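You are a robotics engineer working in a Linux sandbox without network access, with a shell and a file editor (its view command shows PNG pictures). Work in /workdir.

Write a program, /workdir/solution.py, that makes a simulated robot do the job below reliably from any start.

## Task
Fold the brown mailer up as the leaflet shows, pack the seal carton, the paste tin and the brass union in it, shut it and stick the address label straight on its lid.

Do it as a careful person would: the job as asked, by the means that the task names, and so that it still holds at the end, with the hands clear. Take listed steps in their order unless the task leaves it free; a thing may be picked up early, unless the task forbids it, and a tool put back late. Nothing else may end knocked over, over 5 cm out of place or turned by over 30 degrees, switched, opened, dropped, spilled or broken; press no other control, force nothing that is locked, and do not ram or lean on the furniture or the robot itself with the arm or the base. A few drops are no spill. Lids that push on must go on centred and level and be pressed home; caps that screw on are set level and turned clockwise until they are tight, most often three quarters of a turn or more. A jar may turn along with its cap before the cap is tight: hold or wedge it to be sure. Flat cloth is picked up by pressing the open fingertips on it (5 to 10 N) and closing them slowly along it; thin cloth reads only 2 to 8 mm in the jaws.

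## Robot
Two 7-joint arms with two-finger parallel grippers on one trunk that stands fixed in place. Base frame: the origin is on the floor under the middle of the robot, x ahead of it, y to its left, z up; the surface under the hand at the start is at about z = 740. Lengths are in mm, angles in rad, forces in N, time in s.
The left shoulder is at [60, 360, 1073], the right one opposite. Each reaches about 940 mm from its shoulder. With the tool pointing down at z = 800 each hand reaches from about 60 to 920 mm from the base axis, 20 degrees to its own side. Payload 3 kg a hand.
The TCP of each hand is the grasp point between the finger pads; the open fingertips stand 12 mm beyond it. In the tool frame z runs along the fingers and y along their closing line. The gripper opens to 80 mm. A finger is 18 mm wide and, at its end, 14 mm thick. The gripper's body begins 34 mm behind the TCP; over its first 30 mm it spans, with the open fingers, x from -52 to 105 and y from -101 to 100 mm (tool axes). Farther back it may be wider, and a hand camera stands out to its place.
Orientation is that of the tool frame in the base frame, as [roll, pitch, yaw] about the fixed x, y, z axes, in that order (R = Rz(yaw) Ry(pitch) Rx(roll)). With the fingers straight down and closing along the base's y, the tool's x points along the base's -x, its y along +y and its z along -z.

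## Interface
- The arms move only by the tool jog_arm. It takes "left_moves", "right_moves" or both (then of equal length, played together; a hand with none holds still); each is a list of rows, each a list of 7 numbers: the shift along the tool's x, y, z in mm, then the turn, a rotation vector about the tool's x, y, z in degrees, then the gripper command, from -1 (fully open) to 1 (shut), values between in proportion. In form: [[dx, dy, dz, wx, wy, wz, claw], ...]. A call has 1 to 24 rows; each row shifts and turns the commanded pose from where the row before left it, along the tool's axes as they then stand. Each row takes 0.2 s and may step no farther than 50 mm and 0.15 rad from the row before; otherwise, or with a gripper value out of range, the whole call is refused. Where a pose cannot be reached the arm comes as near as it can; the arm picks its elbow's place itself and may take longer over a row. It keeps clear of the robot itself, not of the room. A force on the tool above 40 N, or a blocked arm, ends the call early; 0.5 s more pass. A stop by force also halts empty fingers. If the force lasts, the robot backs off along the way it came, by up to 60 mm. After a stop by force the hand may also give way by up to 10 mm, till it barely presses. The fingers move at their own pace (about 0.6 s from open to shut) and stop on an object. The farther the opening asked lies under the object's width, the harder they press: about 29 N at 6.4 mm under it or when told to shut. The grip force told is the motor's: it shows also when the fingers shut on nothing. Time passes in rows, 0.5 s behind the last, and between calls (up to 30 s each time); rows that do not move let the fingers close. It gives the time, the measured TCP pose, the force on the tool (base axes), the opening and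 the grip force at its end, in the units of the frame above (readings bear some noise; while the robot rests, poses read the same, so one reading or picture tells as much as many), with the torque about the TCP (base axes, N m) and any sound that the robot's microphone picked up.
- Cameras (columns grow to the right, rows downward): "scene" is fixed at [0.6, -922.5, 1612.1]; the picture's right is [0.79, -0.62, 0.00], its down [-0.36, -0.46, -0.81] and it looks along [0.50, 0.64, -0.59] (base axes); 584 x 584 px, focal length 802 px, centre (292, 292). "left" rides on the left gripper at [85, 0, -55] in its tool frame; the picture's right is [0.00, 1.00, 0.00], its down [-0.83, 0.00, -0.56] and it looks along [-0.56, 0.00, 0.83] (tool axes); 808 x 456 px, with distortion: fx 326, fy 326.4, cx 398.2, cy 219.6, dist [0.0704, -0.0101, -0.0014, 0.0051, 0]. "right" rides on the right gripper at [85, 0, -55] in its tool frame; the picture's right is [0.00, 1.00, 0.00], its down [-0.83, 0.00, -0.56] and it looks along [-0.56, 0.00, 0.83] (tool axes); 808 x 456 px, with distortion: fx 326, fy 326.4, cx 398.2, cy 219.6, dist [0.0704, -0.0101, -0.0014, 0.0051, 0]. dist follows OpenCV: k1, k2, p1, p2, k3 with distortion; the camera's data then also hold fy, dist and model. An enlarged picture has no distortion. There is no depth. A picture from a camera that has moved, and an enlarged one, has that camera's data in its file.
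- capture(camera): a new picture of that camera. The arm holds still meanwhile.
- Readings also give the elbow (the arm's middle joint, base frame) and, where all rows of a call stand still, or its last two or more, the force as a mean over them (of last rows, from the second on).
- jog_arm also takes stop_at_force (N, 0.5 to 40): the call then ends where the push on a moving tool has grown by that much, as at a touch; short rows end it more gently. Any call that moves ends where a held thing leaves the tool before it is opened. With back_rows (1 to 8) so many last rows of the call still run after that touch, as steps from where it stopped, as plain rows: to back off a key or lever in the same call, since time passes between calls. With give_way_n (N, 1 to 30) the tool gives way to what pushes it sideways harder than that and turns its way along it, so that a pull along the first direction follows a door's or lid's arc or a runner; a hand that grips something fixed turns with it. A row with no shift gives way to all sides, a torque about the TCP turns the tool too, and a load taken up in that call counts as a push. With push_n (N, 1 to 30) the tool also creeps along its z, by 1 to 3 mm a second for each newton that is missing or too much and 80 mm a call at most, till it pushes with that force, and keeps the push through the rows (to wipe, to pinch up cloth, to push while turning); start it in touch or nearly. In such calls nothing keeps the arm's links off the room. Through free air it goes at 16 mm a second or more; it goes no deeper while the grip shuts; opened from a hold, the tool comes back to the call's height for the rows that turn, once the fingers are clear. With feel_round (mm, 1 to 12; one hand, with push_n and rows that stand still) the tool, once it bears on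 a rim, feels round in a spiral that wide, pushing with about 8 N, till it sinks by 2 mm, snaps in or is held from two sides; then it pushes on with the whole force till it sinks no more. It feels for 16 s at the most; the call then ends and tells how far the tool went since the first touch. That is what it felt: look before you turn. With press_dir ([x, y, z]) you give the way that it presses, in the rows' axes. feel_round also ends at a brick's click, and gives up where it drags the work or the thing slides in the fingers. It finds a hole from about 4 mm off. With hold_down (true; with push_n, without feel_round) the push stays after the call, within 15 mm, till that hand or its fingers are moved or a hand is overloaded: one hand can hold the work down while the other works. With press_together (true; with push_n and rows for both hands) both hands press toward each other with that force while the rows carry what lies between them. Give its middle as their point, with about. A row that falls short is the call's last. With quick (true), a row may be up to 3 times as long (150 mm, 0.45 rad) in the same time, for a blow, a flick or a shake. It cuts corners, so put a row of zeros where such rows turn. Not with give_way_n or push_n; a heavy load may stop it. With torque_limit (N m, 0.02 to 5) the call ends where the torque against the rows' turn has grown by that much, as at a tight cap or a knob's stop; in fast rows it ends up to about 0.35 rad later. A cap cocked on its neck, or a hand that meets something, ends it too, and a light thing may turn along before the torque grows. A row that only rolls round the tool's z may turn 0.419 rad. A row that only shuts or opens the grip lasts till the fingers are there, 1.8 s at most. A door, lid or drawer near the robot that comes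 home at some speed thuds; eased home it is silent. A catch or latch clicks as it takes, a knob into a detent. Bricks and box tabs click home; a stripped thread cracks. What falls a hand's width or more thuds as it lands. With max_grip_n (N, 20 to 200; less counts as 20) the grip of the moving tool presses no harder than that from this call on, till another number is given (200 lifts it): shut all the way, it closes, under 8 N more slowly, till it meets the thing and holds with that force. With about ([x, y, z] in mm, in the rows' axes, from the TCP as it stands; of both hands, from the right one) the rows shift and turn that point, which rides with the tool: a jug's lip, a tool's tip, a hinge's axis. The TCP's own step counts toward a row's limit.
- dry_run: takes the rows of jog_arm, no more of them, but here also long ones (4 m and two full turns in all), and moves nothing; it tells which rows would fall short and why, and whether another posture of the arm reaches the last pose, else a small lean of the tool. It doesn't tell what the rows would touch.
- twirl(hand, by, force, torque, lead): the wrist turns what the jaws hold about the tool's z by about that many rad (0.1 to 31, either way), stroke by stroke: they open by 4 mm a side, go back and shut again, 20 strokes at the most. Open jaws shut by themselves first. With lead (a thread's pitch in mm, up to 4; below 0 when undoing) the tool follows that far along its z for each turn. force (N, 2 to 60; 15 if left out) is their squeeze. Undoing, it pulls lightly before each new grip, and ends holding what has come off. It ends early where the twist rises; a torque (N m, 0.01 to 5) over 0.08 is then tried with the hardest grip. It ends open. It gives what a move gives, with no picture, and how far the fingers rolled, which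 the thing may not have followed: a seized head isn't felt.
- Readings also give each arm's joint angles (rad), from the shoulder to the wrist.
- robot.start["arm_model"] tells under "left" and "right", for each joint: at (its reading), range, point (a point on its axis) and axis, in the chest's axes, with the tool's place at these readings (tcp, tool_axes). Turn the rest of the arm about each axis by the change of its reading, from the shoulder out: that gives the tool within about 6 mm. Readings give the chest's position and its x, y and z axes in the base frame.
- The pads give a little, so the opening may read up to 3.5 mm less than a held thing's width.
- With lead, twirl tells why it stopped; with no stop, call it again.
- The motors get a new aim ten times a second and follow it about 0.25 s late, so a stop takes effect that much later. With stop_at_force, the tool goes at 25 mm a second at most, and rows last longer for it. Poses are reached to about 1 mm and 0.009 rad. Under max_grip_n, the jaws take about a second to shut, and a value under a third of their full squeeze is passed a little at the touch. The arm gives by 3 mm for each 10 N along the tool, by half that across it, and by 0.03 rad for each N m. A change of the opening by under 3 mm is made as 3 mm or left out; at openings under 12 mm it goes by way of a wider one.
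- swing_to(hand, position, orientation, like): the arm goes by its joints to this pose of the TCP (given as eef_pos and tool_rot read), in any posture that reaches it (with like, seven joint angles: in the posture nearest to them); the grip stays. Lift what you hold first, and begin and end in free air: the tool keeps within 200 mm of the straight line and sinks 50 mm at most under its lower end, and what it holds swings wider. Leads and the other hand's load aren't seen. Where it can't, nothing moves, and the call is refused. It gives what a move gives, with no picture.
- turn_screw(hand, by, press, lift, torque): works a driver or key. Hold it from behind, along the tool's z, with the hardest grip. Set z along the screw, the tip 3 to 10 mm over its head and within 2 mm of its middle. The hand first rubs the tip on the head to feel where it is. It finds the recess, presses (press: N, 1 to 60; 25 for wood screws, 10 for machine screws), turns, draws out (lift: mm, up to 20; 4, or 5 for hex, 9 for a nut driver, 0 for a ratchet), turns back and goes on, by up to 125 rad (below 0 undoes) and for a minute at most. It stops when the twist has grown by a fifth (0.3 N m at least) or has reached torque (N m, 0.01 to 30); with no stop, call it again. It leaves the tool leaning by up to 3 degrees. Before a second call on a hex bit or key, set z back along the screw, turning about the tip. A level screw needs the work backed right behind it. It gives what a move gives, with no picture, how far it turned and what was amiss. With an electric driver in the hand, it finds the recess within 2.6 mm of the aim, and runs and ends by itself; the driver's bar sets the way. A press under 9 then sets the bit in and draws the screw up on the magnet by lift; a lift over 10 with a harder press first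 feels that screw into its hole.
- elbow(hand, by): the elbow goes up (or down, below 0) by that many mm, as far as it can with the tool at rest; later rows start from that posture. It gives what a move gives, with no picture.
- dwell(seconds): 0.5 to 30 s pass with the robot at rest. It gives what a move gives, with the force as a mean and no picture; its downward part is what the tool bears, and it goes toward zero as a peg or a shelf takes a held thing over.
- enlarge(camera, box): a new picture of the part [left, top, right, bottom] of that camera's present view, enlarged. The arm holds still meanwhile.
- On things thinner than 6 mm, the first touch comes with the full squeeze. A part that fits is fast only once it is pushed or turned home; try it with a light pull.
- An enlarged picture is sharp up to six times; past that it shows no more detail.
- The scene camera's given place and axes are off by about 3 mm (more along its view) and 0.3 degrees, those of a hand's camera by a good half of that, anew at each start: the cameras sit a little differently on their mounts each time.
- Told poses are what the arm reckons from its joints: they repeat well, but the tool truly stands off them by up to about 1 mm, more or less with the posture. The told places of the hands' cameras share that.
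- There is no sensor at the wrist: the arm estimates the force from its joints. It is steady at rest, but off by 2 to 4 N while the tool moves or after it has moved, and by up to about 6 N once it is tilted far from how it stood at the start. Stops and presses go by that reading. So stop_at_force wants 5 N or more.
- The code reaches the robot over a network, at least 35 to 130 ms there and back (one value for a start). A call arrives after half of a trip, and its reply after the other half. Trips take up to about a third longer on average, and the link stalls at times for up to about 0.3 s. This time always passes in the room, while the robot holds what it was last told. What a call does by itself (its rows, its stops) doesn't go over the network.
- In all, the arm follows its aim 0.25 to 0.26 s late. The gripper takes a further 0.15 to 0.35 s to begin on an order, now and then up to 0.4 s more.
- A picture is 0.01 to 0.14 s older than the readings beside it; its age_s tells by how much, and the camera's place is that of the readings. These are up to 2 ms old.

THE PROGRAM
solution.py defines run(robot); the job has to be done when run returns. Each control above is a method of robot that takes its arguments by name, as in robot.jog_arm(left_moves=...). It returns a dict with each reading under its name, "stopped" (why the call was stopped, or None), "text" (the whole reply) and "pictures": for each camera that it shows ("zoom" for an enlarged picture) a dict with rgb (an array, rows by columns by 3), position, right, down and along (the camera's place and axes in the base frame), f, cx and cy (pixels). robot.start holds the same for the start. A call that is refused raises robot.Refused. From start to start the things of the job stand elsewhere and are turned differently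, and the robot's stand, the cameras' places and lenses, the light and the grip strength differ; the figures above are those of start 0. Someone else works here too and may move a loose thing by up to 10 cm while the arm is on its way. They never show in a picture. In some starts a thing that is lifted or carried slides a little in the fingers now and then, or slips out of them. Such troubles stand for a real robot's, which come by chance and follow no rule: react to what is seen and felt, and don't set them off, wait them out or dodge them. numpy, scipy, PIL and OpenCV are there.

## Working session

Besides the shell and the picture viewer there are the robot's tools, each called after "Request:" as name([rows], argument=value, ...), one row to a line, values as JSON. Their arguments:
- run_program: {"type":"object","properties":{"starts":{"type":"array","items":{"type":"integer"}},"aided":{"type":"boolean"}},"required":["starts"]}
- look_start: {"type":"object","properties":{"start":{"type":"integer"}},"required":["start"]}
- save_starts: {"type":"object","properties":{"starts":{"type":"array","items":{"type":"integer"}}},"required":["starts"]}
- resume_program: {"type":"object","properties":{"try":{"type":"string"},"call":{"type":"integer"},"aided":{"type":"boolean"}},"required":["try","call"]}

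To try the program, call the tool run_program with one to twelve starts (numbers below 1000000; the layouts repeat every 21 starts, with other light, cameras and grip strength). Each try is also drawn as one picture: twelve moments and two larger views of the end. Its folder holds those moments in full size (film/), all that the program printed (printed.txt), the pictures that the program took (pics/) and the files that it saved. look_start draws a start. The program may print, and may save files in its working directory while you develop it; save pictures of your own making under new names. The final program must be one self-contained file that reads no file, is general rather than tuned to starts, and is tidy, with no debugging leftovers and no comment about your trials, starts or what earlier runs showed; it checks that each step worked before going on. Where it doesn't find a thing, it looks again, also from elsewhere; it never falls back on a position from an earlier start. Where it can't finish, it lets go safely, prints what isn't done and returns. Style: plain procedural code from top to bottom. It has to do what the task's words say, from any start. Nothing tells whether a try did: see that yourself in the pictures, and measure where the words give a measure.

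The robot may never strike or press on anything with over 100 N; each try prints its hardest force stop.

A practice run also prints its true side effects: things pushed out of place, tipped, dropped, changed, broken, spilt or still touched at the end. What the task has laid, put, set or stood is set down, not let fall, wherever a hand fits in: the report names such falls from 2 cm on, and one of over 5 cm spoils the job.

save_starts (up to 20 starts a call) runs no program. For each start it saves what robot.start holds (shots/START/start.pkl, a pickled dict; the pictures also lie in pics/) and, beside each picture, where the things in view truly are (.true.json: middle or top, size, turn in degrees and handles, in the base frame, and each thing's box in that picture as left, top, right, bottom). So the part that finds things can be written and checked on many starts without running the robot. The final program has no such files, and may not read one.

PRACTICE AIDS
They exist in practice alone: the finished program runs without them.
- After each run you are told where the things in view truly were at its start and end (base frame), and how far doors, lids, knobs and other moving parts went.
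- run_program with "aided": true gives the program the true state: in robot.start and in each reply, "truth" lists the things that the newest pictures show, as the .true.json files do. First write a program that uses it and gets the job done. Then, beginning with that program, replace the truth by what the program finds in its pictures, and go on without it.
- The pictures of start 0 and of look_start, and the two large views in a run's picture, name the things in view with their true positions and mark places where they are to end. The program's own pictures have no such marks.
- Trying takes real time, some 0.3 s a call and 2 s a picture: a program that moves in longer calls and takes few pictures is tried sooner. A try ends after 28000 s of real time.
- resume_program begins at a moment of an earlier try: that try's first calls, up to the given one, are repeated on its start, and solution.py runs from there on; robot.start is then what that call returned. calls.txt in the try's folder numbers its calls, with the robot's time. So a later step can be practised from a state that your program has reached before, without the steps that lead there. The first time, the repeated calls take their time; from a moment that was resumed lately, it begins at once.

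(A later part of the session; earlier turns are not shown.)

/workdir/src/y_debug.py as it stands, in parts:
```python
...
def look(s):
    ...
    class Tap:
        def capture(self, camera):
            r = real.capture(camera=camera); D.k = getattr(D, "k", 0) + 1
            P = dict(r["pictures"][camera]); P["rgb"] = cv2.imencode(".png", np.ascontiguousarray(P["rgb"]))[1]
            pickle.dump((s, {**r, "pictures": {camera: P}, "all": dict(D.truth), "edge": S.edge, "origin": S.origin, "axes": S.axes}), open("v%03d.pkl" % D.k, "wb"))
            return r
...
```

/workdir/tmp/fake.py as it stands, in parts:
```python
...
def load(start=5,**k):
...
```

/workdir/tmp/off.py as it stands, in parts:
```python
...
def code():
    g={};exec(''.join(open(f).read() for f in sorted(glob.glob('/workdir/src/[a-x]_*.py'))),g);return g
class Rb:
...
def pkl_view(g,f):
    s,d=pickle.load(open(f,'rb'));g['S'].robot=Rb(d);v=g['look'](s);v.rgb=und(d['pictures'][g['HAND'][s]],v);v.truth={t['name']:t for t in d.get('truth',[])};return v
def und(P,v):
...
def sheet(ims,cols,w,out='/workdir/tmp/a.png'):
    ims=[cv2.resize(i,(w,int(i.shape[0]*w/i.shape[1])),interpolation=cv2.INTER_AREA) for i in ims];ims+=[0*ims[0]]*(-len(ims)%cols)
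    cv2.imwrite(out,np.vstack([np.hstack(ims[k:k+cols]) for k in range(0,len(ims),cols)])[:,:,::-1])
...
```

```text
start 33: the program ran to its end; ended at 36 s after 31 calls; force stops 0; side effects: none; picture: runs/055_start33/film.png
truly, at the start (base frame, mm): brown mailer middle [631.0, -132.0, 741.0], turned 96.0 degrees; seal carton middle [495.0, 158.0, 748.0], turned 77.0 degrees; brown mailer inside top [627.0, -133.0, 743.0], turned 96.0 degrees; paste tin middle [661.0, 274.0, 748.0], turned -25.0 degrees; brass union middle [754.0, 260.0, 748.0], turned -170.0 degrees; address label middle [735.0, -439.0, 815.0], turned -68.0 degrees; brown mailer left back ear middle [562.0, -253.0, 741.0], turned to 0.0 degrees (shut 90.0, open 0.0); brown mailer left lid wing middle [479.0, -252.0, 741.0], turned to 0.0 degrees (shut 90.0, open 0.0); brown mailer left inner wall middle [650.0, -318.0, 741.0], turned to 0.0 degrees (shut 90.0, open 0.0); brown mailer left wall top middle [647.0, -286.0, 741.0], turned to 0.0 degrees (shut 90.0, open 0.0); brown mailer left outer wall middle [644.0, -254.0, 741.0], turned to -0.0 degrees (shut 90.0, open 0.0); brown mailer back wall middle [549.0, -141.0, 741.0], turned to -0.0 degrees (shut 90.0, open 0.0); brown mailer lid middle [469.0, -149.0, 741.0], turned to -0.0 degrees (shut 90.0, open 0.0); brown mailer left front ear middle [724.0, -237.0, 741.0], turned to -0.0 degrees (shut 90.0, open 0.0); label feeder middle [777.0, -422.0, 777.0], turned -68.0 degrees; brown mailer tuck flap middle [392.0, -157.0, 741.0], turned to -0.0 degrees (shut 90.0, open 0.0)
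truly, at the end (base frame, mm): brown mailer middle [631.0, -132.0, 741.0], turned 96.0 degrees; seal carton middle [495.0, 158.0, 748.0], turned 77.0 degrees; brown mailer inside top [627.0, -133.0, 743.0], turned 96.0 degrees; paste tin middle [661.0, 274.0, 748.0], turned -25.0 degrees; brass union middle [754.0, 260.0, 748.0], turned -170.0 degrees; address label middle [735.0, -439.0, 815.0], turned -68.0 degrees; label feeder middle [777.0, -422.0, 777.0], turned -68.0 degrees; brown mailer left inner wall middle [650.0, -318.0, 741.0], turned to 0.0 degrees (shut 90.0, open 0.0); brown mailer left wall top middle [647.0, -286.0, 741.0], turned to 0.0 degrees (shut 90.0, open 0.0); brown mailer left outer wall middle [644.0, -254.0, 741.0], turned to -0.0 degrees (shut 90.0, open 0.0); brown mailer left front ear middle [724.0, -237.0, 741.0], turned to -0.0 degrees (shut 90.0, open 0.0); brown mailer right front ear middle [700.0, -11.0, 741.0], turned to -0.0 degrees (shut 90.0, open 0.0); brown mailer left back ear middle [562.0, -253.0, 741.0], turned to 0.0 degrees (shut 90.0, open 0.0); brown mailer right outer wall middle [619.0, -10.0, 741.0], turned to -0.0 degrees (shut 90.0, open 0.0); brown mailer left lid wing middle [479.0, -252.0, 741.0], turned to 0.0 degrees (shut 90.0, open 0.0); brown mailer right back ear middle [539.0, -28.0, 741.0], turned to 0.0 degrees (shut 90.0, open 0.0)
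truly, parts that move: brown mailer left back ear turns from 90 (shut) to 0 (open) degrees: 0 at the start, 0 to 0 on the way, 0 at the end; brown mailer left lid wing turns from 90 (shut) to 0 (open) degrees: 0 at the start, 0 to 0 on the way, 0 at the end; brown mailer left inner wall turns from 90 (shut) to 0 (open) degrees: 0 at the start, 0 to 0 on the way, 0 at the end; brown mailer left wall top turns from 90 (shut) to 0 (open) degrees: 0 at the start, 0 to 0 on the way, 0 at the end; brown mailer left outer wall turns from 90 (shut) to 0 (open) degrees: -0 at the start, -0 to -0 on the way, -0 at the end; brown mailer back wall turns from 90 (shut) to 0 (open) degrees: -0 at the start, -0 to -0 on the way, -0 at the end; brown mailer lid turns from 90 (shut) to 0 (open) degrees: -0 at the start, -0 to -0 on the way, -0 at the end; brown mailer left front ear turns from 90 (shut) to 0 (open) degrees: -0 at the start, -0 to -0 on the way, -0 at the end

start 34: the program ran to its end; ended at 39 s after 31 calls; force stops 0; side effects: none; picture: runs/055_start34/film.png
truly, at the start (base frame, mm): brown mailer middle [652.0, 29.0, 741.0], turned 91.0 degrees; seal carton middle [810.0, 275.0, 748.0], turned -60.0 degrees; brown mailer inside top [648.0, 29.0, 743.0], turned 91.0 degrees; paste tin middle [509.0, 318.0, 748.0], turned 117.0 degrees; brass union middle [890.0, 224.0, 748.0], turned -159.0 degrees; address label middle [566.0, -267.0, 815.0], turned -85.0 degrees; brown mailer right inner wall middle [649.0, 215.0, 741.0], turned to 0.0 degrees (shut 90.0, open 0.0); label feeder middle [612.0, -263.0, 777.0], turned -85.0 degrees; brown mailer right wall top middle [649.0, 184.0, 741.0], turned to 0.0 degrees (shut 90.0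, open 0.0); brown mailer right back ear middle [569.0, 141.0, 741.0], turned to 0.0 degrees (shut 90.0, open 0.0); brown mailer right outer wall middle [650.0, 151.0, 741.0], turned to -0.0 degrees (shut 90.0, open 0.0); brown mailer left inner wall middle [655.0, -158.0, 741.0], turned to 0.0 degrees (shut 90.0, open 0.0); brown mailer left wall top middle [654.0, -126.0, 741.0], turned to 0.0 degrees (shut 90.0, open 0.0); brown mailer left outer wall middle [654.0, -94.0, 741.0], turned to -0.0 degrees (shut 90.0, open 0.0); brown mailer right lid wing middle [486.0, 129.0, 741.0], turned to 0.0 degrees (shut 90.0, open 0.0); brown mailer left back ear middle [573.0, -86.0, 741.0], turned to 0.0 degrees (shut 90.0, open 0.0)
truly, at the end (base frame, mm): brown mailer middle [652.0, 29.0, 741.0], turned 91.0 degrees; seal carton middle [810.0, 275.0, 748.0], turned -60.0 degrees; brown mailer inside top [648.0, 29.0, 743.0], turned 91.0 degrees; brass union middle [890.0, 224.0, 748.0], turned -159.0 degrees; address label middle [566.0, -267.0, 815.0], turned -85.0 degrees; label feeder middle [612.0, -263.0, 777.0], turned -85.0 degrees; brown mailer right front ear middle [731.0, 143.0, 741.0], turned to -0.0 degrees (shut 90.0, open 0.0); leaflet middle [1104.0, 147.0, 873.0], turned -74.0 degrees; brown mailer left inner wall middle [655.0, -158.0, 741.0], turned to 0.0 degrees (shut 90.0, open 0.0); brown mailer right inner wall middle [649.0, 215.0, 741.0], turned to 0.0 degrees (shut 90.0, open 0.0); brown mailer right wall top middle [649.0, 184.0, 741.0], turned to 0.0 degrees (shut 90.0, open 0.0); brown mailer front wall middle [734.0, 30.0, 741.0], turned to 0.0 degrees (shut 90.0, open 0.0); brown mailer right outer wall middle [650.0, 151.0, 741.0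], turned to -0.0 degrees (shut 90.0, open 0.0); brown mailer left wall top middle [654.0, -126.0, 741.0], turned to 0.0 degrees (shut 90.0, open 0.0); brown mailer left back ear middle [573.0, -86.0, 741.0], turned to 0.0 degrees (shut 90.0, open 0.0); brown mailer left lid wing middle [490.0, -77.0, 741.0], turned to 0.0 degrees (shut 90.0, open 0.0)
truly, parts that move: brown mailer right inner wall turns from 90 (shut) to 0 (open) degrees: 0 at the start, 0 to 0 on the way, 0 at the end; brown mailer right wall top turns from 90 (shut) to 0 (open) degrees: 0 at the start, 0 to 0 on the way, 0 at the end; brown mailer right back ear turns from 90 (shut) to 0 (open) degrees: 0 at the start, 0 to 0 on the way, 0 at the end; brown mailer right outer wall turns from 90 (shut) to 0 (open) degrees: -0 at the start, -0 to -0 on the way, -0 at the end; brown mailer left inner wall turns from 90 (shut) to 0 (open) degrees: 0 at the start, 0 to 0 on the way, 0 at the end; brown mailer left wall top turns from 90 (shut) to 0 (open) degrees: 0 at the start, 0 to 0 on the way, 0 at the end; brown mailer left outer wall turns from 90 (shut) to 0 (open) degrees: -0 at the start, -0 to -0 on the way, -0 at the end; brown mailer right lid wing turns from 90 (shut) to 0 (open) degrees: 0 at the start, 0 to 0 on the way, 0 at the end

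start 36: the program ran to its end; ended at 37 s after 31 calls; force stops 0; side effects: none; picture: runs/055_start36/film.png
truly, at the start (base frame, mm): brown mailer middle [652.0, -99.0, 741.0], turned -1.0 degrees; seal carton middle [858.0, 158.0, 748.0], turned 73.0 degrees; brown mailer inside top [652.0, -95.0, 743.0], turned -1.0 degrees; paste tin middle [510.0, 237.0, 748.0], turned 138.0 degrees; brass union middle [712.0, 218.0, 748.0], turned 166.0 degrees; address label middle [592.0, -377.0, 815.0], turned -62.0 degrees; brown mailer tuck flap middle [658.0, 142.0, 741.0], turned to -0.0 degrees (shut 90.0, open 0.0); brown mailer left front ear middle [537.0, -177.0, 741.0], turned to -0.0 degrees (shut 90.0, open 0.0); brown mailer lid middle [656.0, 64.0, 741.0], turned to -0.0 degrees (shut 90.0, open 0.0); brown mailer left lid wing middle [553.0, 68.0, 741.0], turned to 0.0 degrees (shut 90.0, open 0.0); brown mailer left wall top middle [497.0, -95.0, 741.0], turned to 0.0 degrees (shut 90.0, open 0.0); brown mailer left inner wall middle [465.0, -94.0, 741.0], turned to 0.0 degrees (shut 90.0, open 0.0); brown mailer left outer wall middle [529.0, -96.0, 741.0], turned to -0.0 degrees (shut 90.0, open 0.0); label feeder middle [632.0, -355.0, 777.0], turned -62.0 degrees; brown mailer front wall middle [650.0, -181.0, 741.0], turned to 0.0 degrees (shut 90.0, open 0.0); brown mailer right lid wing middle [759.0, 62.0, 741.0], turned to 0.0 degrees (shut 90.0, open 0.0)
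truly, at the end (base frame, mm): brown mailer middle [652.0, -99.0, 741.0], turned -1.0 degrees; seal carton middle [858.0, 158.0, 748.0], turned 73.0 degrees; brown mailer inside top [652.0, -95.0, 743.0], turned -1.0 degrees; brass union middle [712.0, 218.0, 748.0], turned 166.0 degrees; address label middle [592.0, -377.0, 815.0], turned -62.0 degrees; brown mailer tuck flap middle [658.0, 142.0, 741.0], turned to -0.0 degrees (shut 90.0, open 0.0); label feeder middle [632.0, -355.0, 777.0], turned -62.0 degrees; brown mailer right lid wing middle [759.0, 62.0, 741.0], turned to 0.0 degrees (shut 90.0, open 0.0); brown mailer lid middle [656.0, 64.0, 741.0], turned to -0.0 degrees (shut 90.0, open 0.0); brown mailer left lid wing middle [553.0, 68.0, 741.0], turned to 0.0 degrees (shut 90.0, open 0.0); brown mailer back wall middle [654.0, -16.0, 741.0], turned to -0.0 degrees (shut 90.0, open 0.0); brown mailer right back ear middle [767.0, -21.0, 741.0], turned to 0.0 degrees (shut 90.0, open 0.0); brown mailer left front ear middle [537.0, -177.0, 741.0], turned to -0.0 degrees (shut 90.0, open 0.0); brown mailer front wall middle [650.0, -181.0, 741.0], turned to 0.0 degrees (shut 90.0, open 0.0); brown mailer left back ear middle [541.0, -15.0, 741.0], turned to 0.0 degrees (shut 90.0, open 0.0); brown mailer right outer wall middle [774.0, -102.0, 741.0], turned to -0.0 degrees (shut 90.0, open 0.0)
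truly, parts that move: brown mailer tuck flap turns from 90 (shut) to 0 (open) degrees: -0 at the start, -0 to -0 on the way, -0 at the end; brown mailer left front ear turns from 90 (shut) to 0 (open) degrees: -0 at the start, -0 to -0 on the way, -0 at the end; brown mailer lid turns from 90 (shut) to 0 (open) degrees: -0 at the start, -0 to -0 on the way, -0 at the end; brown mailer left lid wing turns from 90 (shut) to 0 (open) degrees: 0 at the start, 0 to 0 on the way, 0 at the end; brown mailer left wall top turns from 90 (shut) to 0 (open) degrees: 0 at the start, 0 to 0 on the way, 0 at the end; brown mailer left inner wall turns from 90 (shut) to 0 (open) degrees: 0 at the start, 0 to 0 on the way, 0 at the end; brown mailer left outer wall turns from 90 (shut) to 0 (open) degrees: -0 at the start, -0 to -0 on the way, -0 at the end; brown mailer front wall turns from 90 (shut) to 0 (open) degrees: 0 at the start, 0 to 0 on the way, 0 at the end

start 37: the program ran to its end; ended at 33 s after 31 calls; force stops 0; side effects: none; picture: runs/055_start37/film.png
truly, at the start (base frame, mm): brown mailer middle [594.0, -58.0, 741.0], turned 79.0 degrees; seal carton middle [735.0, 274.0, 748.0], turned -177.0 degrees; brown mailer inside top [590.0, -57.0, 743.0], turned 79.0 degrees; paste tin middle [915.0, 228.0, 748.0], turned -104.0 degrees; brass union middle [623.0, 350.0, 748.0], turned 54.0 degrees; address label middle [636.0, -330.0, 815.0], turned -114.0 degrees; brown mailer left outer wall middle [571.0, -179.0, 741.0], turned to -0.0 degrees (shut 90.0, open 0.0); brown mailer left back ear middle [493.0, -154.0, 741.0], turned to 0.0 degrees (shut 90.0, open 0.0); brown mailer left wall top middle [565.0, -210.0, 741.0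], turned to 0.0 degrees (shut 90.0, open 0.0); brown mailer left inner wall middle [559.0, -242.0, 741.0], turned to 0.0 degrees (shut 90.0, open 0.0); brown mailer right lid wing middle [452.0, 74.0, 741.0], turned to 0.0 degrees (shut 90.0, open 0.0); brown mailer right back ear middle [536.0, 68.0, 741.0], turned to 0.0 degrees (shut 90.0, open 0.0); brown mailer right inner wall middle [629.0, 125.0, 741.0], turned to 0.0 degrees (shut 90.0, open 0.0); brown mailer left front ear middle [653.0, -185.0, 741.0], turned to -0.0 degrees (shut 90.0, open 0.0); brown mailer left lid wing middle [414.0, -129.0, 741.0], turned to 0.0 degrees (shut 90.0, open 0.0); brown mailer back wall middle [513.0, -43.0, 741.0], turned to -0.0 degrees (shut 90.0, open 0.0)
truly, at the end (base frame, mm): brown mailer middle [594.0, -58.0, 741.0], turned 79.0 degrees; seal carton middle [735.0, 274.0, 748.0], turned -177.0 degrees; paste tin middle [915.0, 228.0, 748.0], turned -104.0 degrees; brass union middle [623.0, 350.0, 748.0], turned 54.0 degrees; address label middle [636.0, -330.0, 815.0], turned -114.0 degrees; label feeder middle [678.0, -349.0, 777.0], turned -114.0 degrees; brown mailer left inner wall middle [559.0, -242.0, 741.0], turned to 0.0 degrees (shut 90.0, open 0.0); brown mailer left wall top middle [565.0, -210.0, 741.0], turned to 0.0 degrees (shut 90.0, open 0.0); brown mailer left front ear middle [653.0, -185.0, 741.0], turned to -0.0 degrees (shut 90.0, open 0.0); brown mailer left outer wall middle [571.0, -179.0, 741.0], turned to -0.0 degrees (shut 90.0, open 0.0); brown mailer right inner wall middle [629.0, 125.0, 741.0], turned to 0.0 degrees (shut 90.0, open 0.0); brown mailer front wall middle [675.0, -74.0, 741.0], turned to 0.0 degrees (shut 90.0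, open 0.0); brown mailer left lid wing middle [414.0, -129.0, 741.0], turned to 0.0 degrees (shut 90.0, open 0.0); brown mailer right lid wing middle [452.0, 74.0, 741.0], turned to 0.0 degrees (shut 90.0, open 0.0); brown mailer lid middle [434.0, -28.0, 741.0], turned to -0.0 degrees (shut 90.0, open 0.0); brown mailer tuck flap middle [358.0, -13.0, 741.0], turned to -0.0 degrees (shut 90.0, open 0.0)
truly, parts that move: brown mailer left outer wall turns from 90 (shut) to 0 (open) degrees: -0 at the start, -0 to -0 on the way, -0 at the end; brown mailer left back ear turns from 90 (shut) to 0 (open) degrees: 0 at the start, 0 to 0 on the way, 0 at the end; brown mailer left wall top turns from 90 (shut) to 0 (open) degrees: 0 at the start, 0 to 0 on the way, 0 at the end; brown mailer left inner wall turns from 90 (shut) to 0 (open) degrees: 0 at the start, 0 to 0 on the way, 0 at the end; brown mailer right lid wing turns from 90 (shut) to 0 (open) degrees: 0 at the start, 0 to 0 on the way, 0 at the end; brown mailer right back ear turns from 90 (shut) to 0 (open) degrees: 0 at the start, 0 to 0 on the way, 0 at the end; brown mailer right inner wall turns from 90 (shut) to 0 (open) degrees: 0 at the start, 0 to 0 on the way, 0 at the end; brown mailer left front ear turns from 90 (shut) to 0 (open) degrees: -0 at the start, -0 to -0 on the way, -0 at the end

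start 38: the program ran to its end; ended at 35 s after 31 calls; force stops 0; side effects: none; picture: runs/055_start38/film.png
truly, at the start (base frame, mm): brown mailer middle [591.0, 129.0, 741.0], turned -108.0 degrees; seal carton middle [753.0, 340.0, 748.0], turned 112.0 degrees; brown mailer inside top [595.0, 128.0, 743.0], turned -108.0 degrees; paste tin middle [834.0, 309.0, 748.0], turned -58.0 degrees; brass union middle [673.0, 473.0, 748.0], turned 173.0 degrees; address label middle [809.0, -101.0, 815.0], turned -84.0 degrees; brown mailer right lid wing middle [715.0, -20.0, 741.0], turned to 0.0 degrees (shut 90.0, open 0.0); brown mailer right back ear middle [633.0, -4.0, 741.0], turned to 0.0 degrees (shut 90.0, open 0.0); brown mailer left front ear middle [549.0, 262.0, 741.0], turned to -0.0 degrees (shut 90.0, open 0.0); label feeder middle [855.0, -96.0, 777.0], turned -84.0 degrees; brown mailer left inner wall middle [648.0, 307.0, 741.0], turned to 0.0 degrees (shut 90.0, open 0.0); brown mailer left wall top middle [638.0, 276.0, 741.0], turned to 0.0 degrees (shut 90.0, open 0.0); brown mailer right inner wall middle [533.0, -48.0, 741.0], turned to 0.0 degrees (shut 90.0, open 0.0); brown mailer right wall top middle [543.0, -18.0, 741.0], turned to 0.0 degrees (shut 90.0, open 0.0); brown mailer left outer wall middle [629.0, 246.0, 741.0], turned to -0.0 degrees (shut 90.0, open 0.0); brown mailer right outer wall middle [553.0, 13.0, 741.0], turned to -0.0 degrees (shut 90.0, open 0.0)
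truly, at the end (base frame, mm): brown mailer middle [591.0, 129.0, 741.0], turned -108.0 degrees; seal carton middle [753.0, 340.0, 748.0], turned 112.0 degrees; brown mailer inside top [595.0, 128.0, 743.0], turned -108.0 degrees; paste tin middle [834.0, 309.0, 748.0], turned -58.0 degrees; brass union middle [673.0, 473.0, 748.0], turned 173.0 degrees; address label middle [809.0, -101.0, 815.0], turned -84.0 degrees; label feeder middle [855.0, -96.0, 777.0], turned -84.0 degrees; brown mailer left inner wall middle [648.0, 307.0, 741.0], turned to 0.0 degrees (shut 90.0, open 0.0); brown mailer right lid wing middle [715.0, -20.0, 741.0], turned to 0.0 degrees (shut 90.0, open 0.0); brown mailer left outer wall middle [629.0, 246.0, 741.0], turned to -0.0 degrees (shut 90.0, open 0.0); brown mailer tuck flap middle [820.0, 55.0, 741.0], turned to -0.0 degrees (shut 90.0, open 0.0); brown mailer left front ear middle [549.0, 262.0, 741.0], turned to -0.0 degrees (shut 90.0, open 0.0); brown mailer lid middle [746.0, 79.0, 741.0], turned to -0.0 degrees (shut 90.0, open 0.0); brown mailer left back ear middle [703.0, 212.0, 741.0], turned to 0.0 degrees (shut 90.0, open 0.0); brown mailer back wall middle [669.0, 104.0, 741.0], turned to -0.0 degrees (shut 90.0, open 0.0); brown mailer left lid wing middle [779.0, 177.0, 741.0], turned to 0.0 degrees (shut 90.0, open 0.0)
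truly, parts that move: brown mailer right lid wing turns from 90 (shut) to 0 (open) degrees: 0 at the start, 0 to 0 on the way, 0 at the end; brown mailer right back ear turns from 90 (shut) to 0 (open) degrees: 0 at the start, 0 to 0 on the way, 0 at the end; brown mailer left front ear turns from 90 (shut) to 0 (open) degrees: -0 at the start, -0 to -0 on the way, -0 at the end; brown mailer left inner wall turns from 90 (shut) to 0 (open) degrees: 0 at the start, 0 to 0 on the way, 0 at the end; brown mailer left wall top turns from 90 (shut) to 0 (open) degrees: 0 at the start, 0 to 0 on the way, 0 at the end; brown mailer right inner wall turns from 90 (shut) to 0 (open) degrees: 0 at the start, 0 to 0 on the way, 0 at the end; brown mailer right wall top turns from 90 (shut) to 0 (open) degrees: 0 at the start, 0 to 0 on the way, 0 at the end; brown mailer left outer wall turns from 90 (shut) to 0 (open) degrees: -0 at the start, -0 to -0 on the way, -0 at the end

start 41: the program ran to its end; ended at 37 s after 31 calls; force stops 0; side effects: none; picture: runs/055_start41/film.png
truly, at the start (base frame, mm): brown mailer middle [628.0, 85.0, 741.0], turned 152.0 degrees; seal carton middle [824.0, 215.0, 748.0], turned 177.0 degrees; brown mailer inside top [626.0, 82.0, 743.0], turned 152.0 degrees; paste tin middle [721.0, 334.0, 748.0], turned -74.0 degrees; brass union middle [708.0, 478.0, 748.0], turned 25.0 degrees; address label middle [604.0, -299.0, 815.0], turned -69.0 degrees; label feeder middle [647.0, -282.0, 777.0], turned -69.0 degrees; brown mailer right inner wall middle [463.0, 173.0, 741.0], turned to 0.0 degrees (shut 90.0, open 0.0); brown mailer right front ear middle [566.0, 210.0, 741.0], turned to -0.0 degrees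 (shut 90.0, open 0.0); brown mailer left lid wing middle [641.0, -108.0, 741.0], turned to 0.0 degrees (shut 90.0, open 0.0); brown mailer right wall top middle [491.0, 158.0, 741.0], turned to 0.0 degrees (shut 90.0, open 0.0); brown mailer right outer wall middle [519.0, 143.0, 741.0], turned to -0.0 degrees (shut 90.0, open 0.0); brown mailer left back ear middle [689.0, -40.0, 741.0], turned to 0.0 degrees (shut 90.0, open 0.0); brown mailer tuck flap middle [514.0, -127.0, 741.0], turned to -0.0 degrees (shut 90.0, open 0.0); brown mailer lid middle [551.0, -59.0, 741.0], turned to -0.0 degrees (shut 90.0, open 0.0); brown mailer back wall middle [589.0, 12.0, 741.0], turned to -0.0 degrees (shut 90.0, open 0.0)
truly, at the end (base frame, mm): brown mailer middle [628.0, 85.0, 741.0], turned 152.0 degrees; seal carton middle [824.0, 215.0, 748.0], turned 177.0 degrees; brown mailer inside top [626.0, 82.0, 743.0], turned 152.0 degrees; paste tin middle [721.0, 334.0, 748.0], turned -74.0 degrees; brass union middle [708.0, 478.0, 748.0], turned 25.0 degrees; address label middle [604.0, -299.0, 815.0], turned -69.0 degrees; label feeder middle [647.0, -282.0, 777.0], turned -69.0 degrees; brown mailer tuck flap middle [514.0, -127.0, 741.0], turned to -0.0 degrees (shut 90.0, open 0.0); brown mailer left lid wing middle [641.0, -108.0, 741.0], turned to 0.0 degrees (shut 90.0, open 0.0); brown mailer right front ear middle [566.0, 210.0, 741.0], turned to -0.0 degrees (shut 90.0, open 0.0); brown mailer lid middle [551.0, -59.0, 741.0], turned to -0.0 degrees (shut 90.0, open 0.0); brown mailer front wall middle [666.0, 158.0, 741.0], turned to 0.0 degrees (shut 90.0, open 0.0); brown mailer left back ear middle [689.0, -40.0, 741.0], turned to 0.0 degrees (shut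 90.0, open 0.0); brown mailer right lid wing middle [459.0, -11.0, 741.0], turned to 0.0 degrees (shut 90.0, open 0.0); brown mailer back wall middle [589.0, 12.0, 741.0], turned to -0.0 degrees (shut 90.0, open 0.0); brown mailer left front ear middle [766.0, 103.0, 741.0], turned to -0.0 degrees (shut 90.0, open 0.0)
truly, parts that move: brown mailer right inner wall turns from 90 (shut) to 0 (open) degrees: 0 at the start, 0 to 0 on the way, 0 at the end; brown mailer right front ear turns from 90 (shut) to 0 (open) degrees: -0 at the start, -0 to -0 on the way, -0 at the end; brown mailer left lid wing turns from 90 (shut) to 0 (open) degrees: 0 at the start, 0 to 0 on the way, 0 at the end; brown mailer right wall top turns from 90 (shut) to 0 (open) degrees: 0 at the start, 0 to 0 on the way, 0 at the end; brown mailer right outer wall turns from 90 (shut) to 0 (open) degrees: -0 at the start, -0 to -0 on the way, -0 at the end; brown mailer left back ear turns from 90 (shut) to 0 (open) degrees: 0 at the start, 0 to 0 on the way, 0 at the end; brown mailer tuck flap turns from 90 (shut) to 0 (open) degrees: -0 at the start, -0 to -0 on the way, -0 at the end; brown mailer lid turns from 90 (shut) to 0 (open) degrees: -0 at the start, -0 to -0 on the way, -0 at the end
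```

```bash
cd /workdir
python3 - <<'E'
import re
s=open('tmp/off.py').read()
s=s.replace("""    s,d=pickle.load(open(f,'rb'));g['S'].robot=Rb(d);""","""    s,d=pickle.load(open(f,'rb'));P=d['pictures'][g['HAND'][s]];P['rgb']=cv2.imdecode(P['rgb'],1);g['S'].robot=Rb(d);""").replace("v.truth={t['name']:t for t in d.get('truth',[])};return v","v.truth=d['all'];v.fresh={t['name']:t for t in d.get('truth',[])};v.reply=d;return v")
s+="RUNS=sorted(glob.glob('/workdir/runs/055_*'))\n"
open('tmp/off.py','w').write(s)
E
ls runs/055_start21; cd tmp; cat > v2.py <<'E'
from off import *
g=code();g['S'].edge=520;ims=[]
for r in (RUNS[0],RUNS[4],RUNS[7]):
    for k in range(1,11): ims.append(pkl_view(g,f'{r}/v{k:03d}.pkl').rgb)
sheet(ims,5,400)
E
python3 v2.py
```

```text
calls.txt
film
film.png
joints.txt
pics
printed.txt
solution.py
v001.pkl
v002.pkl
v003.pkl
v004.pkl
v005.pkl
v006.pkl
v007.pkl
v008.pkl
v009.pkl
v010.pklTraceback (most recent call last):
  File "/workdir/tmp/v2.py", line 4, in <module>
    for k in range(1,11): ims.append(pkl_view(g,f'{r}/v{k:03d}.pkl').rgb)
                                     ~~~~~~~~^^^^^^^^^^^^^^^^^^^^^^^
  File "/workdir/tmp/off.py", line 16, in pkl_view
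    s,d=pickle.load(open(f,'rb'));P=d['pictures'][g['HAND'][s]];P['rgb']=cv2.imdecode(P['rgb'],1);g['S'].robot=Rb(d);v=g['look'](s);v.rgb=und(d['pictures'][g['HAND'][s]],v);v.truth=d['all'];v.fresh={t['name']:t for t in d.get('truth',[])};v.reply=d;return v
                                                                                                                       ~~~~~~~~~^^^
  File "<string>", line 254, in look
  File "<string>", line 226, in robot_pieces
  File "<string>", line 55, in measured
KeyError: 'right_eef_pos'
```

View /workdir/tmp/a.png

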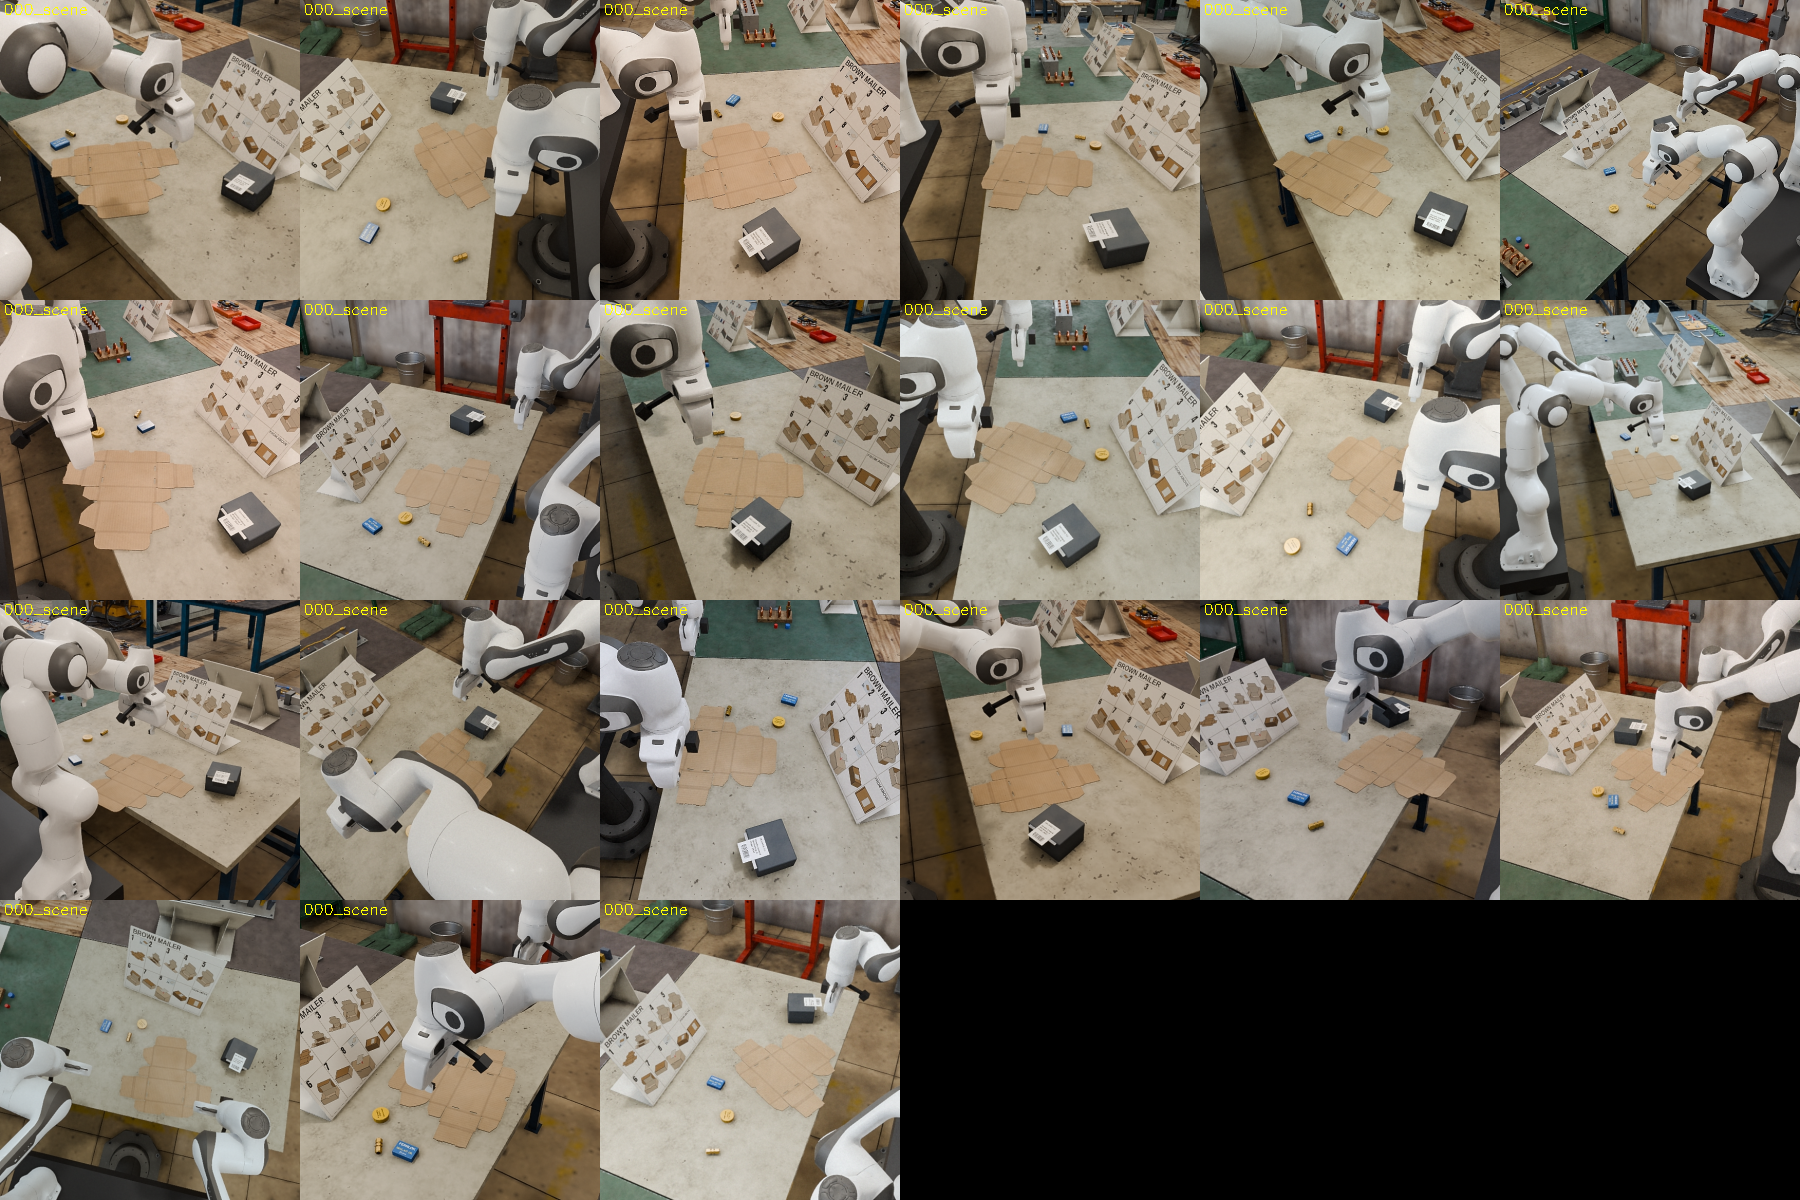

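```bash
cd /workdir; sed -i 's/pickle.dump((s, {\*\*r, /pickle.dump((s, {**S.read, **r, /' src/y_debug.py; cd tmp; cat > fix055.py <<'E'
from off import *
C=np.column_stack([[0,1,0],[-.829,0,-.559],[-.559,0,.829]])
for r in RUNS:
    fs=[f'{r}/v{k:03d}.pkl' for k in range(1,11)];V=[pickle.load(open(f,'rb')) for f in fs]
    def pose(k):
        s,d=V[k];P=list(d['pictures'].values())[0];R=np.column_stack([P['right'],P['down'],P['along']])@C.T
        return np.array(P['position'])-R@[85,0,-55],Rot.from_matrix(R).as_euler('xyz')
    for k,(s,d) in enumerate(V):
        o={0:1,1:0,2:3,3:2,4:5,5:4,9:8}.get(k)
        po=pose(o) if o is not None else (np.array([550,-250,1020.]),np.array([np.pi,0,np.pi]))
        for h,(p,e) in (({1:'right',-1:'left'}[s],pose(k)),({1:'right',-1:'left'}[-s],po)):
            d.update({h+'_eef_pos':p,h+'_tool_rot':e,h+'_opening':78,h+'_elbow':np.array([180,350 if h=='left' else -350,1370.])})
        pickle.dump((s,d),open(fs[k],'wb'))
E
python3 fix055.py; python3 v2.py
```

```text
(no output)
```

View /workdir/tmp/a.png

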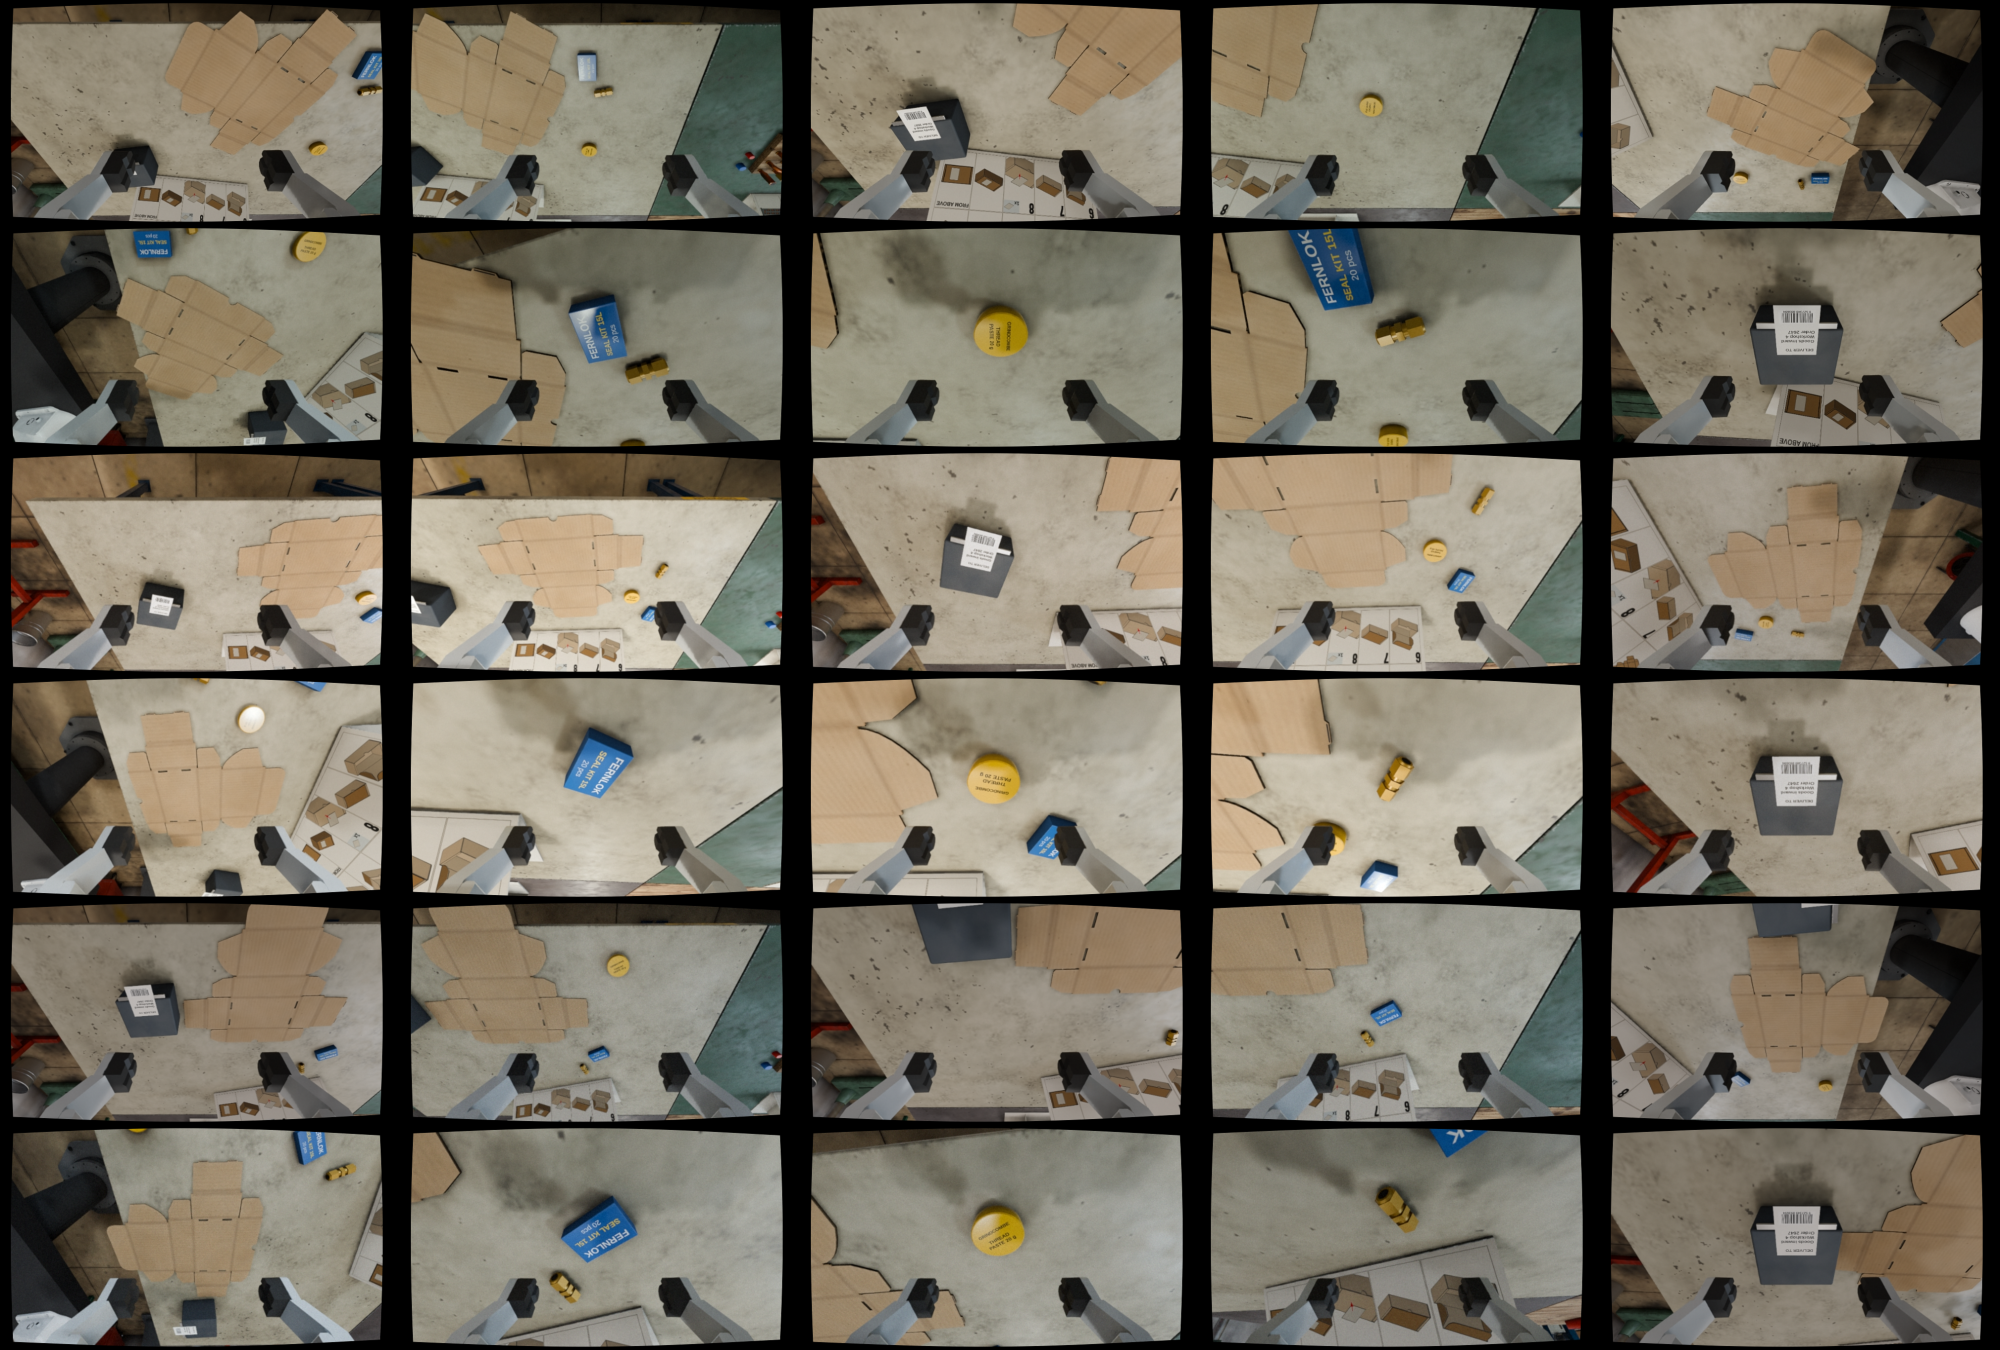

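```bash
cd /workdir/tmp; cat > v3.py <<'E'
from off import *
import matplotlib; matplotlib.use('Agg'); import matplotlib.pyplot as plt
g=code();g['S'].edge=490
fig,ax=plt.subplots(4,6,figsize=(18,11));ax=ax.ravel();i=0
for r in RUNS:
  for k in (2,5):
    v=pkl_view(g,f'{r}/v{k:03d}.pkl');m=v.truth['brown mailer']
    L=np.log(cv2.GaussianBlur(v.rgb.astype(np.float32),(0,0),.7)+6)
    x,y=v.ground[...,0],v.ground[...,1];known=v.clear&(x>495)&(x<900)&(abs(y)<500)
    inner=g['cover'](v,g['placed']([g['block']((-200,200),(-45,45),(3,)),g['block']((-75,75),(-105,255),(3,))],*m['centre'][:2],m['yaw']))>0
    outer=g['cover'](v,g['placed']([g['block']((-225,225),(-120,275),(3,))],*m['centre'][:2],m['yaw']))>0
    a=L[...,0]-L[...,1];G=L[...,1];b=L[...,1]-L[...,2]
    for sel,c in((known&~outer,'k'),(known&inner,'r')): ax[i].plot(G[sel][::41],a[sel][::41],c+',')
    ax[i].set_xlim(4,5.6);ax[i].set_ylim(-.1,.4);ax[i].set_title(r[-2:]+' %d'%k,fontsize=8);i+=1
plt.tight_layout();plt.savefig('a.png',dpi=80)
E
python3 v3.py
```

```text
Traceback (most recent call last):
  File "/workdir/tmp/v3.py", line 2, in <module>
    import matplotlib; matplotlib.use('Agg'); import matplotlib.pyplot as plt
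    ^^^^^^^^^^^^^^^^^
ModuleNotFoundError: No module named 'matplotlib'
```

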